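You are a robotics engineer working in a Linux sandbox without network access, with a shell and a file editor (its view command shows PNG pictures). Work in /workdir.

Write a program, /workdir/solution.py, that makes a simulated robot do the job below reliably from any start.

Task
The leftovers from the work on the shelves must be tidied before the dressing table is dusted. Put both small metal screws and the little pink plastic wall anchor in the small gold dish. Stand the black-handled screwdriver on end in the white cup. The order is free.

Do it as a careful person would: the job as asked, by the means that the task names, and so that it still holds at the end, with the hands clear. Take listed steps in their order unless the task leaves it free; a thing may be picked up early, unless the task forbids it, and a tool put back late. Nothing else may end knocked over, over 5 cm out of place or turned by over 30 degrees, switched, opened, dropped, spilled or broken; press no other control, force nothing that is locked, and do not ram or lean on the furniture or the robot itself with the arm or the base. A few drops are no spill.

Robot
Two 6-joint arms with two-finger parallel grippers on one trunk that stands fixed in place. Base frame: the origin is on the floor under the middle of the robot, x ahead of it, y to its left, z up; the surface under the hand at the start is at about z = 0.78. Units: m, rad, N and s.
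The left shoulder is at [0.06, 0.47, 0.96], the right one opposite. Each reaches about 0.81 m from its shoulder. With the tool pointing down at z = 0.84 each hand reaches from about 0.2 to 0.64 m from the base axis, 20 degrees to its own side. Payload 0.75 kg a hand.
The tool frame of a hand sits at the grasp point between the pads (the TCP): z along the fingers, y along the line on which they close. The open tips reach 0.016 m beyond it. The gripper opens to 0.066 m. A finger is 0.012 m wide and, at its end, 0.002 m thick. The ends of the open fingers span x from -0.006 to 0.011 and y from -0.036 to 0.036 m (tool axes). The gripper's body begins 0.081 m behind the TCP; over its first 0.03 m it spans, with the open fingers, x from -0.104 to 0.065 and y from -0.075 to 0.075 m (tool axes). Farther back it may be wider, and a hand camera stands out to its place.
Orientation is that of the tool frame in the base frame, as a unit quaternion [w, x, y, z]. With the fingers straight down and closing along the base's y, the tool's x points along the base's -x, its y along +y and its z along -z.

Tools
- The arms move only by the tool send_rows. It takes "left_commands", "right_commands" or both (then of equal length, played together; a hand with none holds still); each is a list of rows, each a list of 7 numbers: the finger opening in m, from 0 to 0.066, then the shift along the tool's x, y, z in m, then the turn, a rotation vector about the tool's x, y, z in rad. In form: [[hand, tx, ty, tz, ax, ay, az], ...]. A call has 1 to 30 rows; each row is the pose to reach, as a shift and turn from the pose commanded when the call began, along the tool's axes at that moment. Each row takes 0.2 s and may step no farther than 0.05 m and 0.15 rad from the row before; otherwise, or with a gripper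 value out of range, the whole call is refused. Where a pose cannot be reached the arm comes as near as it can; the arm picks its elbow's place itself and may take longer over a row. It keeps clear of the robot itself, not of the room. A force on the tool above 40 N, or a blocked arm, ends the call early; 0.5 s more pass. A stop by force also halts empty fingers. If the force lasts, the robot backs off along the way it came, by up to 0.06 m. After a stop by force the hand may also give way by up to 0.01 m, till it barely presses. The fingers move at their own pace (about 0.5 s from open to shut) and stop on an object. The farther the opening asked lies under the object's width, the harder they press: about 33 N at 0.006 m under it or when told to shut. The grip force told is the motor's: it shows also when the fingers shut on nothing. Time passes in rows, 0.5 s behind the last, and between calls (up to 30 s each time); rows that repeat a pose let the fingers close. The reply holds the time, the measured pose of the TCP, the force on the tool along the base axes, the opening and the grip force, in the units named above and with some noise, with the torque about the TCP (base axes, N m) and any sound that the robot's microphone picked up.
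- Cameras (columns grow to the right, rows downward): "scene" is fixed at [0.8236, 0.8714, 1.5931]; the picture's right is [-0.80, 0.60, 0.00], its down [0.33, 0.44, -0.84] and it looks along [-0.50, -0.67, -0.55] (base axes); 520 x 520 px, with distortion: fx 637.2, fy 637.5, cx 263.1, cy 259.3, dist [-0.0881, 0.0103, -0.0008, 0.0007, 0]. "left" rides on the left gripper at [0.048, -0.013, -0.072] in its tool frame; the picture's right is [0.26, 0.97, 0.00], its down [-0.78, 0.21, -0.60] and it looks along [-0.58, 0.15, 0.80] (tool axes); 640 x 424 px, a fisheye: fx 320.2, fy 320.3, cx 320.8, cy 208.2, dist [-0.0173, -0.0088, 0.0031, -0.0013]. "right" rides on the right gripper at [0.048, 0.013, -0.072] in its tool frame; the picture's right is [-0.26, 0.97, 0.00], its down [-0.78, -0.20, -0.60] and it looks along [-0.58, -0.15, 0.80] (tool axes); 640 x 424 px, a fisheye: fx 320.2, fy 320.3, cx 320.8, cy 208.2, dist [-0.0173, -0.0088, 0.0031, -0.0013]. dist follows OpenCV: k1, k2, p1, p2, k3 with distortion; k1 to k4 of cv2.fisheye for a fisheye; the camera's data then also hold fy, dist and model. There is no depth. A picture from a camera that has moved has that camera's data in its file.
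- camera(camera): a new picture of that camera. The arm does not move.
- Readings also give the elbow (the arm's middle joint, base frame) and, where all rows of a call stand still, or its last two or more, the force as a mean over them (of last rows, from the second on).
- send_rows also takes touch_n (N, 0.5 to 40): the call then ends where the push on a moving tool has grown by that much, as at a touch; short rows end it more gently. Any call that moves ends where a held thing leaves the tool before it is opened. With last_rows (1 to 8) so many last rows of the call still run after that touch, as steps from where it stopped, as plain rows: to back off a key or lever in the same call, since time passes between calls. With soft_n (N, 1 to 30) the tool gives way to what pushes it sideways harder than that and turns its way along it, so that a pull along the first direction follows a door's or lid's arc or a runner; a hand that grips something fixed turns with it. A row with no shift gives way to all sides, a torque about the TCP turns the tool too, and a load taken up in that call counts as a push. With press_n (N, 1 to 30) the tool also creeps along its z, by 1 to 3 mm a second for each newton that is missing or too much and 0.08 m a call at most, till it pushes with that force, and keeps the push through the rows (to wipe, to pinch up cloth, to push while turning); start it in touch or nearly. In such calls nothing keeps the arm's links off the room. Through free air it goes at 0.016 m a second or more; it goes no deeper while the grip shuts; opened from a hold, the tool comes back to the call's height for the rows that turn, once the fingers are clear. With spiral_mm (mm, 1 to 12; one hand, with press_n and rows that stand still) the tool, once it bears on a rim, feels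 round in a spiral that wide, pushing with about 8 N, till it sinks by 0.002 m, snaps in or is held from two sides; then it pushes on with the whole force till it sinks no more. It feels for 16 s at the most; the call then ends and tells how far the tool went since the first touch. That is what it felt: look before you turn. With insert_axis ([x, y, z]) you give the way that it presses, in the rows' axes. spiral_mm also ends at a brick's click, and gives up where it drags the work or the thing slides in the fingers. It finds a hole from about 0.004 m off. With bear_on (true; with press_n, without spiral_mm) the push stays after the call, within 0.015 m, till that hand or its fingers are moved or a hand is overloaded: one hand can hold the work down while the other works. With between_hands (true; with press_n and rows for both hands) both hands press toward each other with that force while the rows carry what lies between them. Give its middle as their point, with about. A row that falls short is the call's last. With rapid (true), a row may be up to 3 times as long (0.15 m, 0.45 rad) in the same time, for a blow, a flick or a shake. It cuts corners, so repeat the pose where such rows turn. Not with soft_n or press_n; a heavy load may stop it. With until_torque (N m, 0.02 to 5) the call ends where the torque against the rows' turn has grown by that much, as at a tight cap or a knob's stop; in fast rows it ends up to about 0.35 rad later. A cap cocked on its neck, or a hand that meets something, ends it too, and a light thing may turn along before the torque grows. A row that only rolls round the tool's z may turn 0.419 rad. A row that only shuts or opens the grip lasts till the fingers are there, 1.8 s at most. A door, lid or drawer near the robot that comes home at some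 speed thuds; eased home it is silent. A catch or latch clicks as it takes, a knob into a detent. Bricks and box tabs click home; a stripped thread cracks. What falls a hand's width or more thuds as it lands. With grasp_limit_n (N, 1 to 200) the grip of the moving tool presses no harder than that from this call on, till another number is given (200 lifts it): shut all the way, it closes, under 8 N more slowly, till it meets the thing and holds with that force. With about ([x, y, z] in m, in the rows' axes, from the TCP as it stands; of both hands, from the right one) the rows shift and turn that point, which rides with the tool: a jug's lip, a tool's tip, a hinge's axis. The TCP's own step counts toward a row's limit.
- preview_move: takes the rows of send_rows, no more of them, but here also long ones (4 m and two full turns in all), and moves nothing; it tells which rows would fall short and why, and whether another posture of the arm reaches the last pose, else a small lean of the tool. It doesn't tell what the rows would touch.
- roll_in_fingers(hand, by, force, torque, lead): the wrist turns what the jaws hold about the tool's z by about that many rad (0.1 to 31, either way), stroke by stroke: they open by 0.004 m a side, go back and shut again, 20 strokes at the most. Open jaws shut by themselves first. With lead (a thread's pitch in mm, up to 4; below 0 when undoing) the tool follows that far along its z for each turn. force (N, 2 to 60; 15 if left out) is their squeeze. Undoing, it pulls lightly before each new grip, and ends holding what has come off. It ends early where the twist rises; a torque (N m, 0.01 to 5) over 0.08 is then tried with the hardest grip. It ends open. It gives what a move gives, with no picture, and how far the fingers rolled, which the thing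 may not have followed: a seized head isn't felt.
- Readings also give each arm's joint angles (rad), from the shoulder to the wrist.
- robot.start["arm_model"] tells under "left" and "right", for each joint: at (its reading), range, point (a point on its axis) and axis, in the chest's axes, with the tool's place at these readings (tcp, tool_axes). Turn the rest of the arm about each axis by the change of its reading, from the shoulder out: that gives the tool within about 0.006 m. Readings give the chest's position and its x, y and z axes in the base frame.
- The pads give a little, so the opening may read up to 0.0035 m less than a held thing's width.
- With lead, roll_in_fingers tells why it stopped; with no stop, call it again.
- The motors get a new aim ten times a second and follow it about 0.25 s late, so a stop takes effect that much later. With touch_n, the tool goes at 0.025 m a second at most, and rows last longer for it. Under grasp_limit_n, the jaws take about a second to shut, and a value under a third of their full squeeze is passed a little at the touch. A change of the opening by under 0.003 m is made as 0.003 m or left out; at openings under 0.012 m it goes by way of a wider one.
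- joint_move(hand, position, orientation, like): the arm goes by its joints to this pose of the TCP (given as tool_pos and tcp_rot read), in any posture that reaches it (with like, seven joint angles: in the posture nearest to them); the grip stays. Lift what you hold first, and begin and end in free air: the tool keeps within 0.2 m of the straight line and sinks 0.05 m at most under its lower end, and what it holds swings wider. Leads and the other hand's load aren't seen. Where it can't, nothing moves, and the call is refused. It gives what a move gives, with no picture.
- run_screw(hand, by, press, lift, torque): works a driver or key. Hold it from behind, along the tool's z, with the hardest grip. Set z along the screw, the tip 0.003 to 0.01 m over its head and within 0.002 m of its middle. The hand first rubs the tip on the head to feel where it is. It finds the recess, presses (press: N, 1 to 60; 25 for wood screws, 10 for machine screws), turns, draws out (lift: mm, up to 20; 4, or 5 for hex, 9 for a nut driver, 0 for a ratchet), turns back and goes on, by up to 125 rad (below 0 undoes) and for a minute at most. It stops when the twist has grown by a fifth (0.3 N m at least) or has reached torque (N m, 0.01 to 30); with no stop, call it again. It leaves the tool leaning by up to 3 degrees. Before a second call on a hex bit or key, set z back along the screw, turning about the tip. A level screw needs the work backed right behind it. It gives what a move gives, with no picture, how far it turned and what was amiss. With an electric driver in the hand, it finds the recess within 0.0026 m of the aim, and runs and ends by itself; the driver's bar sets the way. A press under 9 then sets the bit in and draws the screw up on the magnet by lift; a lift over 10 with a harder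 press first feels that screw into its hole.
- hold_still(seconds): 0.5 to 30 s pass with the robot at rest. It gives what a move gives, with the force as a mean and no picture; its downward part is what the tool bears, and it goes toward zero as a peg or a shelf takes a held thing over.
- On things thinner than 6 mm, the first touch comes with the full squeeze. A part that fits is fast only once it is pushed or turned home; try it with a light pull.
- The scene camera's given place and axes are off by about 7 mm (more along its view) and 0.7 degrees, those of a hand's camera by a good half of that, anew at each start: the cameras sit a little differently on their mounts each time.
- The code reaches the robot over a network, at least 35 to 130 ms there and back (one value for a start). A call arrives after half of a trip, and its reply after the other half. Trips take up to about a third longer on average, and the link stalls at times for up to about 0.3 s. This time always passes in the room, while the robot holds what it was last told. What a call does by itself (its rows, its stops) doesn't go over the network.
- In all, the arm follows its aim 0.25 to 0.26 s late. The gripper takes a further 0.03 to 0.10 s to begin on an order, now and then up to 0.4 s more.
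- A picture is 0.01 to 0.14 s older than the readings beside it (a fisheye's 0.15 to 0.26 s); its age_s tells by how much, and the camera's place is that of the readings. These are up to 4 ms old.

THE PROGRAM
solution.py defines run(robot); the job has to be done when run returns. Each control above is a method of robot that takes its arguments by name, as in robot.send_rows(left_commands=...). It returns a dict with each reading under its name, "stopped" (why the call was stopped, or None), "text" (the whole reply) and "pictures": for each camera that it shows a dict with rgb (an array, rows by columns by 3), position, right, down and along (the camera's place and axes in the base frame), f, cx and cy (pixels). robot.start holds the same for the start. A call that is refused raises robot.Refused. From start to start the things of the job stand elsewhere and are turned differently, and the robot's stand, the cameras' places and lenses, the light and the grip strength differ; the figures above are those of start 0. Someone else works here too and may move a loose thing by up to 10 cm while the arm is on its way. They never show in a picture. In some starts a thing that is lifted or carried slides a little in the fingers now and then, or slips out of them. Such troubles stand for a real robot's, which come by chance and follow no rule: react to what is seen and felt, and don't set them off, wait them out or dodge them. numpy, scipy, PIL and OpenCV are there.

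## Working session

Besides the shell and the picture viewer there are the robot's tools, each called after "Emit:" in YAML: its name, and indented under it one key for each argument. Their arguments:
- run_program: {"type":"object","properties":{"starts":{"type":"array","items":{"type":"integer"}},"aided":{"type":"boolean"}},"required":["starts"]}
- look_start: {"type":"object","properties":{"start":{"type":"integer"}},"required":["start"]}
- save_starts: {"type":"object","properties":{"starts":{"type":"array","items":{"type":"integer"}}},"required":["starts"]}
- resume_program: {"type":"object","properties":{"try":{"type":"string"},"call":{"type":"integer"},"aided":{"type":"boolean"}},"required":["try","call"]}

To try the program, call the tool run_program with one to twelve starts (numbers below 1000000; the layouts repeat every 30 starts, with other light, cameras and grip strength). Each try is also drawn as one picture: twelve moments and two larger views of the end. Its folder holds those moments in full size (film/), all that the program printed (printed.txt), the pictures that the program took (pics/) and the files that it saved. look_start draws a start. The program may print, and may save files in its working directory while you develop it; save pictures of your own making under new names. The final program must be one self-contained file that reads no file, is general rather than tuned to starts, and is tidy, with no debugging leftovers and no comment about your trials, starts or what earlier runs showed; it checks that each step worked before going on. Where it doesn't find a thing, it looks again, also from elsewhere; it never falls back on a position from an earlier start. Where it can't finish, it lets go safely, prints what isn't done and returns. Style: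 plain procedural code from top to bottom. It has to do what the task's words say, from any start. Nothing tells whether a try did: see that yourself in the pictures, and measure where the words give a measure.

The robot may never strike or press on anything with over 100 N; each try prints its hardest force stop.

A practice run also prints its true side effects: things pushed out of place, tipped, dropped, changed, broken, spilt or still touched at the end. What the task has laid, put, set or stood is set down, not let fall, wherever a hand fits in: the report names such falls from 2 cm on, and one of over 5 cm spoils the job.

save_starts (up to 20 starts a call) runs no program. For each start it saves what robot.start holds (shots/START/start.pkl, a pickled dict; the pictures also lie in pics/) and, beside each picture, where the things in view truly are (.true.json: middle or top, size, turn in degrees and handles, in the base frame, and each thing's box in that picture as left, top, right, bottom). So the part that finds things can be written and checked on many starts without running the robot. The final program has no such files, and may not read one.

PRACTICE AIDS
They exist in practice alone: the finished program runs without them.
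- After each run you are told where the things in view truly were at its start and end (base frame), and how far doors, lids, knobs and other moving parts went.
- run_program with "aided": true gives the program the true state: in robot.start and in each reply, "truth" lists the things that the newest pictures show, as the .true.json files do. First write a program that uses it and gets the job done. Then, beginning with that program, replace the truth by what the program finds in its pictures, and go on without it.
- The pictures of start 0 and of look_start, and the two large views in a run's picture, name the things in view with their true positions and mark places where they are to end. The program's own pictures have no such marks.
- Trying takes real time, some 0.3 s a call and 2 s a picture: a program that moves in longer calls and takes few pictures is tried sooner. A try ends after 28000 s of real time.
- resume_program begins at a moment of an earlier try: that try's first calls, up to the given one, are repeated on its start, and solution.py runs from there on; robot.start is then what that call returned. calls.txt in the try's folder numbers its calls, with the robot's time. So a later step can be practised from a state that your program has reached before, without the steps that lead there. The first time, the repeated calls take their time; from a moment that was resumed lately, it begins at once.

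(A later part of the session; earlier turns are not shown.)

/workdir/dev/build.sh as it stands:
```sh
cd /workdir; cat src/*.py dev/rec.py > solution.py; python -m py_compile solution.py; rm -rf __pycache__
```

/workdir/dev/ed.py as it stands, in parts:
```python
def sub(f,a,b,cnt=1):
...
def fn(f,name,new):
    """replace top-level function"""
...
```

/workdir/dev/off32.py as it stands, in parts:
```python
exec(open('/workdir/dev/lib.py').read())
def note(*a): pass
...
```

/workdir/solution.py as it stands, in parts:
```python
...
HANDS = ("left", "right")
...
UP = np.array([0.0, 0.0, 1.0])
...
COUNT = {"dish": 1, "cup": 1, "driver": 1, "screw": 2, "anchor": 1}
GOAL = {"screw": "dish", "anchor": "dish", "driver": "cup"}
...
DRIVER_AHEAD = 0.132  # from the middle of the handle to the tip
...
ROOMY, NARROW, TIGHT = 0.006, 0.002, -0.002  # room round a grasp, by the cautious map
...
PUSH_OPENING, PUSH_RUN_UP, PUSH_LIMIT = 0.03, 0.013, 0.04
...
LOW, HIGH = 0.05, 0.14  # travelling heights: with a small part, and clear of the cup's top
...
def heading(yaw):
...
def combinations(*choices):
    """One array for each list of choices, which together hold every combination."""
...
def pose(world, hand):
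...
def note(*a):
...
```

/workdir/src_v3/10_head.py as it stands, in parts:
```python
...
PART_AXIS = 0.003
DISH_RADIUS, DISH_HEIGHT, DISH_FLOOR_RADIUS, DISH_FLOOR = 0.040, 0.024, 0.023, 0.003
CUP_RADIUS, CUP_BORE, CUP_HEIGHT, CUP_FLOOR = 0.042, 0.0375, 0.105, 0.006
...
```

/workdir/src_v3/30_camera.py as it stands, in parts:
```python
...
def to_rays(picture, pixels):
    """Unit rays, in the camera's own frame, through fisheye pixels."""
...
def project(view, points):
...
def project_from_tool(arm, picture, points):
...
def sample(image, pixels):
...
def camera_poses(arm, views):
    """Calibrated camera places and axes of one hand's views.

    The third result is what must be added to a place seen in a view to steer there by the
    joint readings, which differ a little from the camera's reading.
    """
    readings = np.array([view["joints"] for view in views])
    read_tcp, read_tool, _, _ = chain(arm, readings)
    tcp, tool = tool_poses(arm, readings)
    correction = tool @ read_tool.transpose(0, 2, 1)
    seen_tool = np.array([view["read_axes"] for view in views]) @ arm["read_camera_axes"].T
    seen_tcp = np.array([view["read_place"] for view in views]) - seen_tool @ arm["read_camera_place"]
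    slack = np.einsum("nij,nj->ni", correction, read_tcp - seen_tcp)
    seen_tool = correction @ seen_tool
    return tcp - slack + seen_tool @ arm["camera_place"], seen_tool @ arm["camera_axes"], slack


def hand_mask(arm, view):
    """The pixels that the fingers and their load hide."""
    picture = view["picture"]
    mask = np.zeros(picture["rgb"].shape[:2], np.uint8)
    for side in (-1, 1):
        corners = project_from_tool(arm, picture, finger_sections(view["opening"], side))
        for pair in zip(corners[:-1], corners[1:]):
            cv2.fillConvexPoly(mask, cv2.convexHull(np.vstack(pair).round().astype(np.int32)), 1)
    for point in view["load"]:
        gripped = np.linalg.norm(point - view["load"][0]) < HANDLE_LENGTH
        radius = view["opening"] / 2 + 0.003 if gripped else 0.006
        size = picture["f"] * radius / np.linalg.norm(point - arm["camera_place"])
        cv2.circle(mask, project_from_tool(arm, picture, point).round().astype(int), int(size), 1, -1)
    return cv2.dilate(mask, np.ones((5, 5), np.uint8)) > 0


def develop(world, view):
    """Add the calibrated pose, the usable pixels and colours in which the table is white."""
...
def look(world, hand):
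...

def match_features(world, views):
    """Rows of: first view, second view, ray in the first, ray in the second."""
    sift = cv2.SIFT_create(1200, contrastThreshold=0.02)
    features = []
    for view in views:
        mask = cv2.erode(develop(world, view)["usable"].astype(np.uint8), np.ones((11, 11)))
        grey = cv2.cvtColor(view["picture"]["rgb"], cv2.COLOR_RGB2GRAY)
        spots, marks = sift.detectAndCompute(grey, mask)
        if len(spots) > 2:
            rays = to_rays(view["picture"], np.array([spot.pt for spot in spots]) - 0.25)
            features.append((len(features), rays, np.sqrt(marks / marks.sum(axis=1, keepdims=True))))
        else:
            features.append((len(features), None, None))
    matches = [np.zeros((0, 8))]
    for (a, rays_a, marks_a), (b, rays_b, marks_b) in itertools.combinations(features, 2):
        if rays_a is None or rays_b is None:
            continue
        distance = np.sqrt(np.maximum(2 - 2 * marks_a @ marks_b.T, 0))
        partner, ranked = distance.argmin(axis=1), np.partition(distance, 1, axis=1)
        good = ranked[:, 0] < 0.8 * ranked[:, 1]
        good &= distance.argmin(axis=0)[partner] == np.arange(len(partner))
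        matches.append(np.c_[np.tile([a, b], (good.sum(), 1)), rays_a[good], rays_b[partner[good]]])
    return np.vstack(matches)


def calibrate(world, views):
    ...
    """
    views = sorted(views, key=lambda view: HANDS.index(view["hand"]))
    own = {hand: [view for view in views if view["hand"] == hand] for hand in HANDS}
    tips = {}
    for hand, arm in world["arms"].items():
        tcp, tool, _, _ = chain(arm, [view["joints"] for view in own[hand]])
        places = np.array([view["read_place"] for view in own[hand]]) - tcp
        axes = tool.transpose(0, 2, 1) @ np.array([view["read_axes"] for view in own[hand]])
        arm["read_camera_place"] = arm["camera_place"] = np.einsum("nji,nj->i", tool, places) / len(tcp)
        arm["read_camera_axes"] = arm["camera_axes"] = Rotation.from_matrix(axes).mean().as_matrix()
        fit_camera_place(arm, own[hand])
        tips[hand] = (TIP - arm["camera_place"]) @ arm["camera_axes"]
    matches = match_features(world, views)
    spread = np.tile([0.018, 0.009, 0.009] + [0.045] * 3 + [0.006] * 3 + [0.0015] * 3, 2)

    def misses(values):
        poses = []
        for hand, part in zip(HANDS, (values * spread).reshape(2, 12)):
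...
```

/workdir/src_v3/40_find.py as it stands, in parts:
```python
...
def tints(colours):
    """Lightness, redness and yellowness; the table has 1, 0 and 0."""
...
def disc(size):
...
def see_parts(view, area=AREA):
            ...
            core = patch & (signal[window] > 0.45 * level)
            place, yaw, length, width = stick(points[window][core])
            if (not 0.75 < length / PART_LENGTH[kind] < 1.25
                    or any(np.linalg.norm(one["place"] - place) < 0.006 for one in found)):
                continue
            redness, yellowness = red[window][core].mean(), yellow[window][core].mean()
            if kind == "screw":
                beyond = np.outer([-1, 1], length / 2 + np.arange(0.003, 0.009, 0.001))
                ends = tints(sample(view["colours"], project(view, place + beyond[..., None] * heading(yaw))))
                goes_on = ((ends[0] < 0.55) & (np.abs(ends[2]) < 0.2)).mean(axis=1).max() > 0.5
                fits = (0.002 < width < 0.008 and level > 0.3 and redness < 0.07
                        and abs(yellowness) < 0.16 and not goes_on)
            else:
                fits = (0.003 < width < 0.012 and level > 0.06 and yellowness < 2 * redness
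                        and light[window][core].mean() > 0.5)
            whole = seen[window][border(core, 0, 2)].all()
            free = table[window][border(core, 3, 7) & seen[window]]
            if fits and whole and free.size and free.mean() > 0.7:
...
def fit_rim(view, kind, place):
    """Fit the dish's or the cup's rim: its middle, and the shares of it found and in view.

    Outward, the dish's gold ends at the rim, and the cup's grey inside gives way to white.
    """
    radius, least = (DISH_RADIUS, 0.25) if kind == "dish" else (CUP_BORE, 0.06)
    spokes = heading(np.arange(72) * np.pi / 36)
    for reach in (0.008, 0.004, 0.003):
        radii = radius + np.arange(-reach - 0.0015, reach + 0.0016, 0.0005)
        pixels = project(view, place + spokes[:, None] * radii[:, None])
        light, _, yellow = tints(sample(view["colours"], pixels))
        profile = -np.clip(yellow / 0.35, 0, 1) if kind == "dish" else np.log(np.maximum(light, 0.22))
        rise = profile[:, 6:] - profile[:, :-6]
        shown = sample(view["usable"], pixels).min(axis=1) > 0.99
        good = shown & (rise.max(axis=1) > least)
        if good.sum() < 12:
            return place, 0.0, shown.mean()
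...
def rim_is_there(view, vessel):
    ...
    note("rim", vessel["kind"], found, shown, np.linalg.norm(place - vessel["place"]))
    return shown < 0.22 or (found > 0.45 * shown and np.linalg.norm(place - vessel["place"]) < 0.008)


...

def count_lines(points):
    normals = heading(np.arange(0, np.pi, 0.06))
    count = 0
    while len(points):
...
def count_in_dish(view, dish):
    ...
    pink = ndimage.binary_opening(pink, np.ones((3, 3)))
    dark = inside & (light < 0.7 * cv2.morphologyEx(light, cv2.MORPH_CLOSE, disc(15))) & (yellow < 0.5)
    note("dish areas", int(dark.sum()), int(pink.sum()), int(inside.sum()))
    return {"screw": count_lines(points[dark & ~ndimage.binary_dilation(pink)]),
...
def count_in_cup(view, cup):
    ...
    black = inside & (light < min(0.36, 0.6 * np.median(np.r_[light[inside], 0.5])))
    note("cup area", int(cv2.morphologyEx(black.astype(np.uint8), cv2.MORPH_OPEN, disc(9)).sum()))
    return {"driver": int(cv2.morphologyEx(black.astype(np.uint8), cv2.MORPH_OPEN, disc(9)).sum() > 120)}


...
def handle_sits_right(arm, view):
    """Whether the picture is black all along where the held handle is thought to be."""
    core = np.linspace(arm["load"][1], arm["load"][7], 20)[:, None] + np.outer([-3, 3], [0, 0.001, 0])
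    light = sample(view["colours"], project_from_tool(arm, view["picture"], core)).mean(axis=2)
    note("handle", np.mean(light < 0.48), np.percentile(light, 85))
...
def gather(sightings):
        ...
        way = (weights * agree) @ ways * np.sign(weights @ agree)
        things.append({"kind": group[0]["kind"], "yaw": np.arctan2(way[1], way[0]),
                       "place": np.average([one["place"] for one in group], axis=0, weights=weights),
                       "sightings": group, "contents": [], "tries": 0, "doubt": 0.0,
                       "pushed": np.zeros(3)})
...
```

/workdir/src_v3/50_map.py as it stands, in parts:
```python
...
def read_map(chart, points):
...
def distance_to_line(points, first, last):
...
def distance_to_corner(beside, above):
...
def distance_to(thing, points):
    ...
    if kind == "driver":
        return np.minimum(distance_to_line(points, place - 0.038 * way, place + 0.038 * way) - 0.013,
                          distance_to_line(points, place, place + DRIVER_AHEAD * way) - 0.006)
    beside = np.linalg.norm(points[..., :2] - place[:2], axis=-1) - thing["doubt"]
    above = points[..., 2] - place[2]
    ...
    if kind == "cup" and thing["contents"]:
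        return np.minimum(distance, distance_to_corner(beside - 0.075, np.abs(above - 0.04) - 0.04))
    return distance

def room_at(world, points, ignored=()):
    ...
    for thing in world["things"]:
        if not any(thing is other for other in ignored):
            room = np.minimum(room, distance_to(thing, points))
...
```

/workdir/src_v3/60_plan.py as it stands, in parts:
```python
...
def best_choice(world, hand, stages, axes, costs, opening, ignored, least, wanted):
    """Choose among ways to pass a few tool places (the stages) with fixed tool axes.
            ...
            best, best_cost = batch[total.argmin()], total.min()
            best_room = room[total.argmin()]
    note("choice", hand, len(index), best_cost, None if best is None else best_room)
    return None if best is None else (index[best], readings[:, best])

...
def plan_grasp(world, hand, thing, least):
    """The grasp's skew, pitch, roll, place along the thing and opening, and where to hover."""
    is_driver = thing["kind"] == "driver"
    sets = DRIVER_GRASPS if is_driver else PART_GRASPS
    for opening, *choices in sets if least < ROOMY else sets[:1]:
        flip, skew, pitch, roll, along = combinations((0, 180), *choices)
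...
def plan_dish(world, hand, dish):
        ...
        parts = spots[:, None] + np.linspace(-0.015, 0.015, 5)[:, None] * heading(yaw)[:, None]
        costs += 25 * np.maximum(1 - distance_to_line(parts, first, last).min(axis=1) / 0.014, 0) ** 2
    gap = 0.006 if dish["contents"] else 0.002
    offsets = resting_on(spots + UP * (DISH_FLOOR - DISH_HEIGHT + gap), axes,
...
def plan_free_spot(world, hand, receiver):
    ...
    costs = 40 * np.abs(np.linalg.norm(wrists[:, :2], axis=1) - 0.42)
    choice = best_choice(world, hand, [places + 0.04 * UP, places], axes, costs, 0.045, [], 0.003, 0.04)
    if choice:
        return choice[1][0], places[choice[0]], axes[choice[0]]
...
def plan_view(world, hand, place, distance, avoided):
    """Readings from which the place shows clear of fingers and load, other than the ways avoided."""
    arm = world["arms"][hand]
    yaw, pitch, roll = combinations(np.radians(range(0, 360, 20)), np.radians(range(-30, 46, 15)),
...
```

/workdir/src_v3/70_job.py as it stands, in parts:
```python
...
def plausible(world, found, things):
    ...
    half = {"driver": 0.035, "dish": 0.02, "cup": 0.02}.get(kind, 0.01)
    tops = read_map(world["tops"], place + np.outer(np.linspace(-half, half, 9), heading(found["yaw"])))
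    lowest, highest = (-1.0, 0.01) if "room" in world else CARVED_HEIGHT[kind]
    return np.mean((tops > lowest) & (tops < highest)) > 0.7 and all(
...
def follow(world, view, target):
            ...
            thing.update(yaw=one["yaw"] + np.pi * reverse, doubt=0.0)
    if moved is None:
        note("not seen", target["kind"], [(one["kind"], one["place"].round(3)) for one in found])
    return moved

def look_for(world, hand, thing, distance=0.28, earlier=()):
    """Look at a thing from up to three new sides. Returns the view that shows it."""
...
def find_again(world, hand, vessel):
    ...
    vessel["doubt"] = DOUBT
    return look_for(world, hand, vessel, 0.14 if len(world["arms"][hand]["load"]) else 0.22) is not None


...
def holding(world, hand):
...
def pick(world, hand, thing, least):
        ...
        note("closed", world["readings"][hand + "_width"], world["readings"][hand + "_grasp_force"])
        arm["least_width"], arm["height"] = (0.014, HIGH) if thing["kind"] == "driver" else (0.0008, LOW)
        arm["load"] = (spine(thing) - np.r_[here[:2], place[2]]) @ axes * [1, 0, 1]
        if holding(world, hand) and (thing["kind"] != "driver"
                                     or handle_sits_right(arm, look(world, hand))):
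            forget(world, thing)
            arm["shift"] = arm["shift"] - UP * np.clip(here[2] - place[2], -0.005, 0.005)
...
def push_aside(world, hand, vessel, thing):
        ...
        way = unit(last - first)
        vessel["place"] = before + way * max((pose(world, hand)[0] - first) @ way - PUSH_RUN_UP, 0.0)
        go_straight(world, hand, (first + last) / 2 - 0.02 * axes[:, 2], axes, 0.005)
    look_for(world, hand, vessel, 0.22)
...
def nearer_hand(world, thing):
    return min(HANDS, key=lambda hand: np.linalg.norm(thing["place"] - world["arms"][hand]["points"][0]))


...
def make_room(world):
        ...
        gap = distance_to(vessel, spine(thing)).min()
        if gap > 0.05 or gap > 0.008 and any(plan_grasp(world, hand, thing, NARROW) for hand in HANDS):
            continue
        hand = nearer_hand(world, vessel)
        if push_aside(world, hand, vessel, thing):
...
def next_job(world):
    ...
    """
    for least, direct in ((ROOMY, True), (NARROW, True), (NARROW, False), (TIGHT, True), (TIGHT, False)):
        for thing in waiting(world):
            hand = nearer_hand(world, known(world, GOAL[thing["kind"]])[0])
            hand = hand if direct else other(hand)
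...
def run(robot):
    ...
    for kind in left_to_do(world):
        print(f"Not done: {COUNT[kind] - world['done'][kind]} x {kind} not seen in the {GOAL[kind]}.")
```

View /workdir/runs/023_start121/film.png

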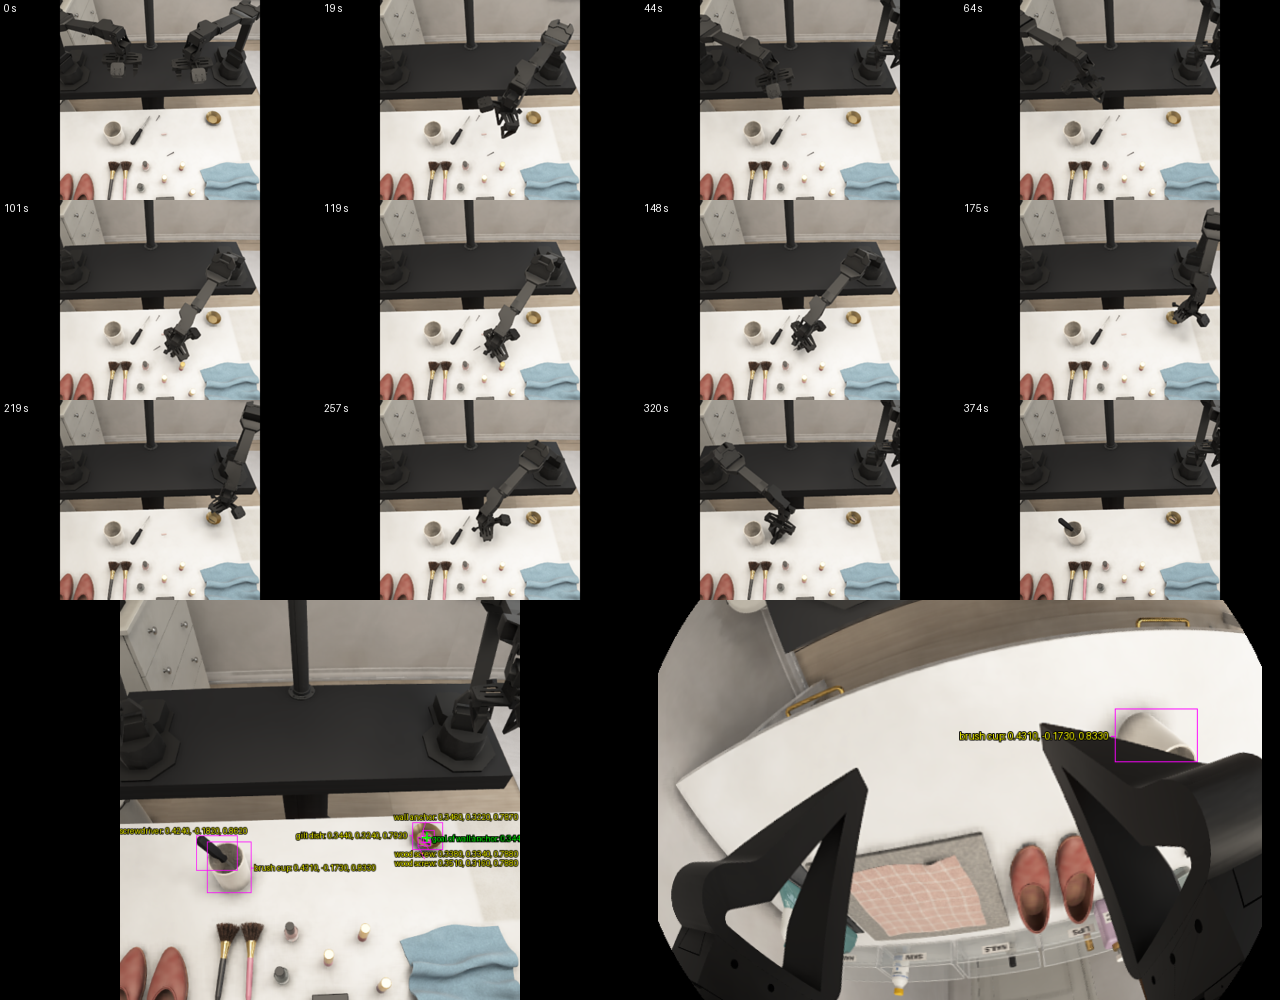

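```bash
cd /workdir && sed -n '/^84 ====/,/^12[0-9] ====/p' runs/023_start120/notes.txt | cut -c1-200 | grep -v -E 'choice|settled' | head -40; echo ------; sed -n '/^158 ====/,$p' runs/023_start124/notes.txt | cut -c1-200 | grep -v -E 'choice|settled' | head -70
```

```text
84 ==== screw left
84 grasp left screw [ 0. -8.  0.] 0.0
84 route left 0.14 0.0214 [0.1178 0.0414]
88 follow screw True [0.2938 0.2921 0.783 ] [-0.3  1.1 -0.2] -1.8
97 touch [-2.7, -2.0, -1.8, -1.7, -0.3, -0.1, 0.0] [0.0, 5.7, 5.0, 5.4, 5.7, 8.4, 18.2, 21.0]
98 at grasp [ 0.9 -0.3 -1.2]
99 closed 0.0024 31.5
100 dish plan [30. -6.] 0.011
100 route left 0.05 -0.0003 [0.0322 0.0307]
101 STOPPED send_rows stopped in row 10 (left hand): the held thing left the tool; the commanded pose is now the measured one
101 dropped or laid False [0.3884 0.3023 0.849 ]
103 route left 0.14 0.0561 [0.0761 0.1526]
107 not seen screw [('dish', array([0.386, 0.29 , 0.804]))]
107 route left 0.14 0.132 [0.1522 0.168 ]
110 not seen screw [('dish', array([0.386, 0.289, 0.804]))]
110 route left 0.14 0.12 [0.1682 0.14  ]
113 not seen screw [('dish', array([0.386, 0.289, 0.804]))]
113 route left 0.14 0.0481 [0.1403 0.0681]
116 follow dish True [0.3866 0.288  0.804 ] [-1.1 -0.1 -0.8] 0.0
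116 dish areas 256 0 2451
116 line 80
116 line 55
116 line 1
116 grasp left anchor [-10.  16.   0.] 0.0
116 grasp left anchor [-10.  16.   0.] 0.0
116 ==== anchor left
116 grasp left anchor [-10.  16.   0.] 0.0
116 route left 0.14 0.003 [0.0657 0.0222]
120 follow anchor True [0.3366 0.     0.783 ] [ 0.6 -0.3 -0.7] -0.5
128 touch [-5.0, -0.5, -0.1, 0.2, 0.0] [0.0, 4.6, 5.9, 7.3, 11.4, 13.6]
129 at grasp [ 0.2 -0.1  1.8]
130 closed 0.0058 31.5
131 dish plan [60. 12.] 0.011
131 stop [0.33 0.02 0.83] -40.0 0.0282 0.0235
131 route left 0.05 0.003 [0.0209 0.0245]
133 route left 0.07 0.0067 [0.0267 0.03  ]
137 follow dish True [0.3847 0.2885 0.804 ] [-0.3 -0.  -0.2] 0.0
142 no touch [-2.1, -1.3, -1.9, -2.4] [0.0, 5.0, 3.7, 3.6, 4.9]
144 rim dish 0.4028 0.4722 0.0015
146 route left 0.14 0.0198 [0.0398 0.1171]
------
158 ==== driver right
158 route left 0.14 0.1005 [0.1205 0.1616]
159 route right 0.14 0.0841 [0.1615 0.1041]
162 follow cup True [ 0.316  -0.2444  0.885 ] [-0.7 -0.8  0.2] 0.0
162 grasp right driver [ 0. 20.  0.] -0.012
162 route right 0.14 0.0227 [0.0981 0.0427]
166 follow driver True [ 0.4072 -0.1116  0.7915] [ 0.7 -2.1 -0.1] 0.1
177 touch [-0.8, 0.4, -1.5, -1.9, 0.1, -0.8, -1.0, 0.1, -0.1] [0.0, -5.0, 2.3, 3.5, 3.8, 3.3, 2.8, 7.2, 8.7, 13.2]
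178 at grasp [ 0.3 -0.4  2.3]
179 closed 0.0227 33.0
181 handle 1.0 0.14060794
182 dropped or laid False [ 0.4032 -0.0999  0.8207]
184 route right 0.14 0.0374 [0.0574 0.1321]
188 follow driver True [ 0.4025 -0.1059  0.7915] [-2.5  4.5  0.4] 4.9
188 grasp right driver [ 0. 25.  0.] -0.012
188 ==== driver right
188 route right 0.14 0.065 [0.085  0.1151]
191 follow cup True [ 0.3166 -0.2438  0.885 ] [1.1 0.7 0.2] 0.0
191 grasp right driver [ 0. 25.  0.] -0.012
191 route right 0.14 0.0211 [0.1184 0.0411]
198 follow driver True [ 0.4021 -0.1069  0.7915] [-0.2 -1.2  0.5] -0.4
208 touch [-0.6, -0.7, -4.6, 1.6, -3.1, 0.1, -0.3] [0.0, 3.5, 2.8, 3.7, 3.9, 2.8, 8.9, 11.2]
209 at grasp [ 0.5 -1.2 -0.5]
210 closed 0.0227 32.7
212 handle 1.0 0.15123913
213 cup plan [270.  20.] [ 0.4092 -0.0239  2.2976  1.0912  0.8345  1.2338]
213 stop [ 0.39 -0.1   0.92] 0.0 0.0606 0.0606
213 route right 0.14 0.0046 [0.0246 0.0717]
214 route right 0.16 0.0022 [0.081 0.035]
219 handle 1.0 0.11032848
219 rim cup 0.3472 0.3472 0.0011
222 inside 0.3942175 934
237 no touch [-3.2, -1.3, -1.7, -1.1, -2.3, -2.0, -0.9, -2.8, 0.2, -3.2, -0.7, -1.4, -0.5, -0.9] [0.0, 3.3, 5.4, 4.4, 5.1, 3.7, 2.7, 6.4, 3.3, 5.9, 5.7, 4.5, 4.8, 7.3, 9.9]
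237 in cup [-0.1  0.5 -3.5]
240 route right 0.14 0.0115 [0.0346 0.0351]
243 follow cup True [ 0.3165 -0.2438  0.885 ] [ 0.2 -0.1  0.1] 0.0
243 cup area 690
243 route right 0.14 0.0118 [0.0318 0.1276]
244 cpu 21.5465
```

```bash
cd /workdir && cat dev/ed.py; awk 'length > 100 && $0 !~ /^ *note\(/ {print FILENAME": "FNR": "length}' src/*.py; python -m pyflakes --version; python -m flake8 --version; python -m pycodestyle --version; grep -n 'DEV' src/*.py
```

```text
def sub(f,a,b,cnt=1):
    f='/workdir/src/'+f;s=open(f).read(); assert s.count(a)>=1,(f,a); assert cnt!=1 or s.count(a)==1,(f,a,s.count(a)); open(f,'w').write(s.replace(a,b))
def fn(f,name,new):
    """replace top-level function"""
    import re
    f='/workdir/src/'+f;s=open(f).read();i=s.index('def '+name+'(')
    m=re.search(r'\n\n\n(?=\S)',s[i:]);j=i+m.start() if m else len(s.rstrip('\n'))
    if new: s=s[:i]+new.strip('\n')+s[j:]
    else: s=s[:i]+s[j+3:]
    open(f,'w').write(s)
src/30_camera.py: 63: 102
src/30_camera.py: 81: 102
src/30_camera.py: 140: 101
src/30_camera.py: 167: 104
src/40_find.py: 92: 110
src/40_find.py: 154: 102
src/40_find.py: 171: 101
src/40_find.py: 250: 103
src/40_find.py: 261: 105
src/40_find.py: 273: 102
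src/40_find.py: 297: 101
src/50_map.py: 74: 101
src/60_plan.py: 218: 102
src/60_plan.py: 265: 104
src/60_plan.py: 297: 101
src/70_job.py: 23: 104
src/70_job.py: 99: 104
src/70_job.py: 197: 105
src/70_job.py: 285: 101
src/70_job.py: 309: 105
src/70_job.py: 344: 103
src/70_job.py: 359: 105
src/70_job.py: 430: 102
python3.13: No module named pyflakes
python3.13: No module named flake8
python3.13: No module named pycodestyle
```

```bash
cd /workdir && cat > /tmp/tidy.py <<'EOF'
import sys; sys.path.insert(0,'/workdir/dev')
from ed import *
sub('30_camera.py','''    seen_tcp = np.array([view["read_place"] for view in views]) - seen_tool @ arm["read_camera_place"]
''','''    seen_camera = np.array([view["read_place"] for view in views])
    seen_tcp = seen_camera - seen_tool @ arm["read_camera_place"]
''')
sub('30_camera.py','''        cv2.circle(mask, project_from_tool(arm, picture, point).round().astype(int), int(size), 1, -1)
''','''        centre = project_from_tool(arm, picture, point).round().astype(int)
        cv2.circle(mask, centre, int(size), 1, -1)
''')
fn('30_camera.py','match_features','''
def match_features(world, views):
    """Rows of: first view, second view, ray in the first, ray in the second."""
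    sift = cv2.SIFT_create(1200, contrastThreshold=0.02)
    features = []
    for number, view in enumerate(views):
        mask = cv2.erode(develop(world, view)["usable"].astype(np.uint8), np.ones((11, 11)))
        grey = cv2.cvtColor(view["picture"]["rgb"], cv2.COLOR_RGB2GRAY)
        spots, marks = sift.detectAndCompute(grey, mask)
        if len(spots) > 2:
            rays = to_rays(view["picture"], np.array([spot.pt for spot in spots]) - 0.25)
            features.append((number, rays, np.sqrt(marks / marks.sum(axis=1, keepdims=True))))
    matches = [np.zeros((0, 8))]
    for (a, rays_a, marks_a), (b, rays_b, marks_b) in itertools.combinations(features, 2):
        distance = np.sqrt(np.maximum(2 - 2 * marks_a @ marks_b.T, 0))
        partner, ranked = distance.argmin(axis=1), np.partition(distance, 1, axis=1)
        good = ranked[:, 0] < 0.8 * ranked[:, 1]
        good &= distance.argmin(axis=0)[partner] == np.arange(len(partner))
        matches.append(np.c_[np.tile([a, b], (good.sum(), 1)), rays_a[good], rays_b[partner[good]]])
    return np.vstack(matches)
''')
sub('30_camera.py','''        arm["read_camera_place"] = arm["camera_place"] = np.einsum("nji,nj->i", tool, places) / len(tcp)
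''','''        mount = np.einsum("nji,nj->i", tool, places) / len(tcp)
        arm["read_camera_place"] = arm["camera_place"] = mount
''')
sub('40_find.py','''                ends = tints(sample(view["colours"], project(view, place + beyond[..., None] * heading(yaw))))
''','''                pixels = project(view, place + beyond[..., None] * heading(yaw))
                ends = tints(sample(view["colours"], pixels))
''')
sub('40_find.py','''        profile = -np.clip(yellow / 0.35, 0, 1) if kind == "dish" else np.log(np.maximum(light, 0.22))
''','''        if kind == "dish":
            profile = -np.clip(yellow / 0.35, 0, 1)
        else:
            profile = np.log(np.maximum(light, 0.22))
''')
sub('40_find.py','''    return shown < 0.22 or (found > 0.45 * shown and np.linalg.norm(place - vessel["place"]) < 0.008)
''','''    in_place = np.linalg.norm(place - vessel["place"]) < 0.008
    return shown < 0.22 or (found > 0.45 * shown and in_place)
''')
sub('40_find.py','''    dark = inside & (light < 0.7 * cv2.morphologyEx(light, cv2.MORPH_CLOSE, disc(15))) & (yellow < 0.5)
''','''    background = cv2.morphologyEx(light, cv2.MORPH_CLOSE, disc(15))
    dark = inside & (light < 0.7 * background) & (yellow < 0.5)
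''')
sub('40_find.py','''    note("cup area", int(cv2.morphologyEx(black.astype(np.uint8), cv2.MORPH_OPEN, disc(9)).sum()))
    return {"driver": int(cv2.morphologyEx(black.astype(np.uint8), cv2.MORPH_OPEN, disc(9)).sum() > 120)}
''','''    thick = cv2.morphologyEx(black.astype(np.uint8), cv2.MORPH_OPEN, disc(9))
    note("cup area", int(thick.sum()))
    return {"driver": int(thick.sum() > 120)}
''')
sub('40_find.py','''    core = np.linspace(arm["load"][1], arm["load"][7], 20)[:, None] + np.outer([-3, 3], [0, 0.001, 0])
''','''    axis = np.linspace(arm["load"][1], arm["load"][7], 20)
    core = axis[:, None] + [[0, -0.003, 0], [0, 0.003, 0]]
''')
sub('40_find.py','''        things.append({"kind": group[0]["kind"], "yaw": np.arctan2(way[1], way[0]),
                       "place": np.average([one["place"] for one in group], axis=0, weights=weights),
''','''        place = np.average([one["place"] for one in group], axis=0, weights=weights)
        things.append({"kind": group[0]["kind"], "place": place, "yaw": np.arctan2(way[1], way[0]),
''')
sub('40_find.py','''def count_lines(points):
''','''def count_lines(points):
    """How many straight lines of a screw's length the points hold."""
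''')
sub('50_map.py','''        return np.minimum(distance, distance_to_corner(beside - 0.075, np.abs(above - 0.04) - 0.04))
''','''        handle = distance_to_corner(beside - 0.075, np.abs(above - 0.04) - 0.04)
        return np.minimum(distance, handle)
''')
sub('50_map.py','''        return np.minimum(distance_to_line(points, place - 0.038 * way, place + 0.038 * way) - 0.013,
                          distance_to_line(points, place, place + DRIVER_AHEAD * way) - 0.006)
''','''        handle = distance_to_line(points, place - 0.038 * way, place + 0.038 * way) - 0.013
        shaft = distance_to_line(points, place, place + DRIVER_AHEAD * way) - 0.006
        return np.minimum(handle, shaft)
''')
sub('50_map.py','''        if not any(thing is other for other in ignored):''','''        if not any(thing is one for one in ignored):''')
sub('60_plan.py','''            best_room = room[total.argmin()]
    note("choice", hand, len(index), best_cost, None if best is None else best_room)
''','''    note("choice", hand, len(index), best_cost)
''')
sub('60_plan.py','''        costs += 25 * np.maximum(1 - distance_to_line(parts, first, last).min(axis=1) / 0.014, 0) ** 2
''','''        apart = distance_to_line(parts, first, last).min(axis=1)
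        costs += 25 * np.maximum(1 - apart / 0.014, 0) ** 2
''')
sub('60_plan.py','''    choice = best_choice(world, hand, [places + 0.04 * UP, places], axes, costs, 0.045, [], 0.003, 0.04)
''','''    stages = [places + 0.04 * UP, places]
    choice = best_choice(world, hand, stages, axes, costs, 0.045, [], 0.003, 0.04)
''')
sub('60_plan.py','''    """Readings from which the place shows clear of fingers and load, other than the ways avoided."""
''','''    """Readings from which the place shows clear of fingers and load, unlike the views avoided."""
''')
sub('70_job.py','''    tops = read_map(world["tops"], place + np.outer(np.linspace(-half, half, 9), heading(found["yaw"])))
''','''    line = place + np.outer(np.linspace(-half, half, 9), heading(found["yaw"]))
    tops = read_map(world["tops"], line)
''')
sub('70_job.py','''    if moved is None:
        note("not seen", target["kind"], [(one["kind"], one["place"].round(3)) for one in found])
''','''    if moved is None: note("not seen", target["kind"], [(one["kind"], one["place"].round(3)) for one in found])  # DEV
''')
sub('70_job.py','''    return look_for(world, hand, vessel, 0.14 if len(world["arms"][hand]["load"]) else 0.22) is not None
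''','''    distance = 0.14 if len(world["arms"][hand]["load"]) else 0.22
    return look_for(world, hand, vessel, distance) is not None
''')
sub('70_job.py','''        arm["least_width"], arm["height"] = (0.014, HIGH) if thing["kind"] == "driver" else (0.0008, LOW)
''','''        is_driver = thing["kind"] == "driver"
        arm["least_width"], arm["height"] = (0.014, HIGH) if is_driver else (0.0008, LOW)
''')
sub('70_job.py','''        if holding(world, hand) and (thing["kind"] != "driver"
                                     or handle_sits_right(arm, look(world, hand))):
''','''        if holding(world, hand) and (not is_driver or handle_sits_right(arm, look(world, hand))):
''')
sub('70_job.py','''        vessel["place"] = before + way * max((pose(world, hand)[0] - first) @ way - PUSH_RUN_UP, 0.0)
''','''        slid = max((pose(world, hand)[0] - first) @ way - PUSH_RUN_UP, 0.0)
        vessel["place"] = before + slid * way
''')
sub('70_job.py','''    return min(HANDS, key=lambda hand: np.linalg.norm(thing["place"] - world["arms"][hand]["points"][0]))
''','''    shoulders = {hand: arm["points"][0] for hand, arm in world["arms"].items()}
    return min(HANDS, key=lambda hand: np.linalg.norm(thing["place"] - shoulders[hand]))
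''')
sub('70_job.py','''        if gap > 0.05 or gap > 0.008 and any(plan_grasp(world, hand, thing, NARROW) for hand in HANDS):
            continue
''','''        graspable = (plan_grasp(world, hand, thing, NARROW) for hand in HANDS)
        if gap > 0.05 or (gap > 0.008 and any(graspable)):
            continue
''')
sub('70_job.py','''    for least, direct in ((ROOMY, True), (NARROW, True), (NARROW, False), (TIGHT, True), (TIGHT, False)):
''','''    for least, direct in ((ROOMY, True), (NARROW, True), (NARROW, False),
                          (TIGHT, True), (TIGHT, False)):
''')
sub('70_job.py','''        print(f"Not done: {COUNT[kind] - world['done'][kind]} x {kind} not seen in the {GOAL[kind]}.")
''','''        missing = COUNT[kind] - world["done"][kind]
        print(f"Not done: {missing} x {kind} not seen in the {GOAL[kind]}.")
''')
EOF
python /tmp/tidy.py
cat > dev/final.py <<'EOF'
import glob,re,ast,sys
parts=[open(f).read().strip('\n') for f in sorted(glob.glob('/workdir/src/*.py'))]
lines=[l for l in '\n\n\n'.join(parts).split('\n') if not l.strip().startswith('note(') and not l.endswith('# DEV')]
s='\n'.join(lines)+'\n'
t=ast.parse(s)
assert 'note(' not in s
for i,l in enumerate(lines):
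    if len(l)>100: print('long',i+1,l)
names=[n.id for n in ast.walk(t) if isinstance(n,ast.Name) and isinstance(n.ctx,ast.Load)]
for n in t.body:
    if isinstance(n,ast.FunctionDef):
        if n.name not in names and n.name!='run': print('unused def',n.name)
        st={x.id for x in ast.walk(n) if isinstance(x,ast.Name) and isinstance(x.ctx,ast.Store)}|{a.arg for a in n.args.args}
        ld={x.id for x in ast.walk(n) if isinstance(x,ast.Name) and isinstance(x.ctx,ast.Load)}
        for u in st-ld-{'_'}: print('unused local',n.name,u)
    if isinstance(n,ast.Assign):
        for x in ast.walk(n.targets[0]):
            if isinstance(x,ast.Name) and x.id not in names: print('unused const',x.id)
open(sys.argv[1] if len(sys.argv)>1 else '/workdir/solution.py','w').write(s)
print(len(lines),'lines')
EOF
python dev/final.py /tmp/final.py; sh dev/build.sh
```

```text
unused const DISH_FLOOR_RADIUS
1712 lines
```

```bash
cd /workdir && python - <<'EOF'
import sys; sys.path.insert(0,'/workdir/dev')
from ed import *
sub('10_head.py','DISH_RADIUS, DISH_HEIGHT, DISH_FLOOR_RADIUS, DISH_FLOOR = 0.040, 0.024, 0.023, 0.003','DISH_RADIUS, DISH_HEIGHT, DISH_FLOOR = 0.040, 0.024, 0.003')
EOF
python dev/final.py /tmp/final.py; sh dev/build.sh
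```

```text
1712 lines
```

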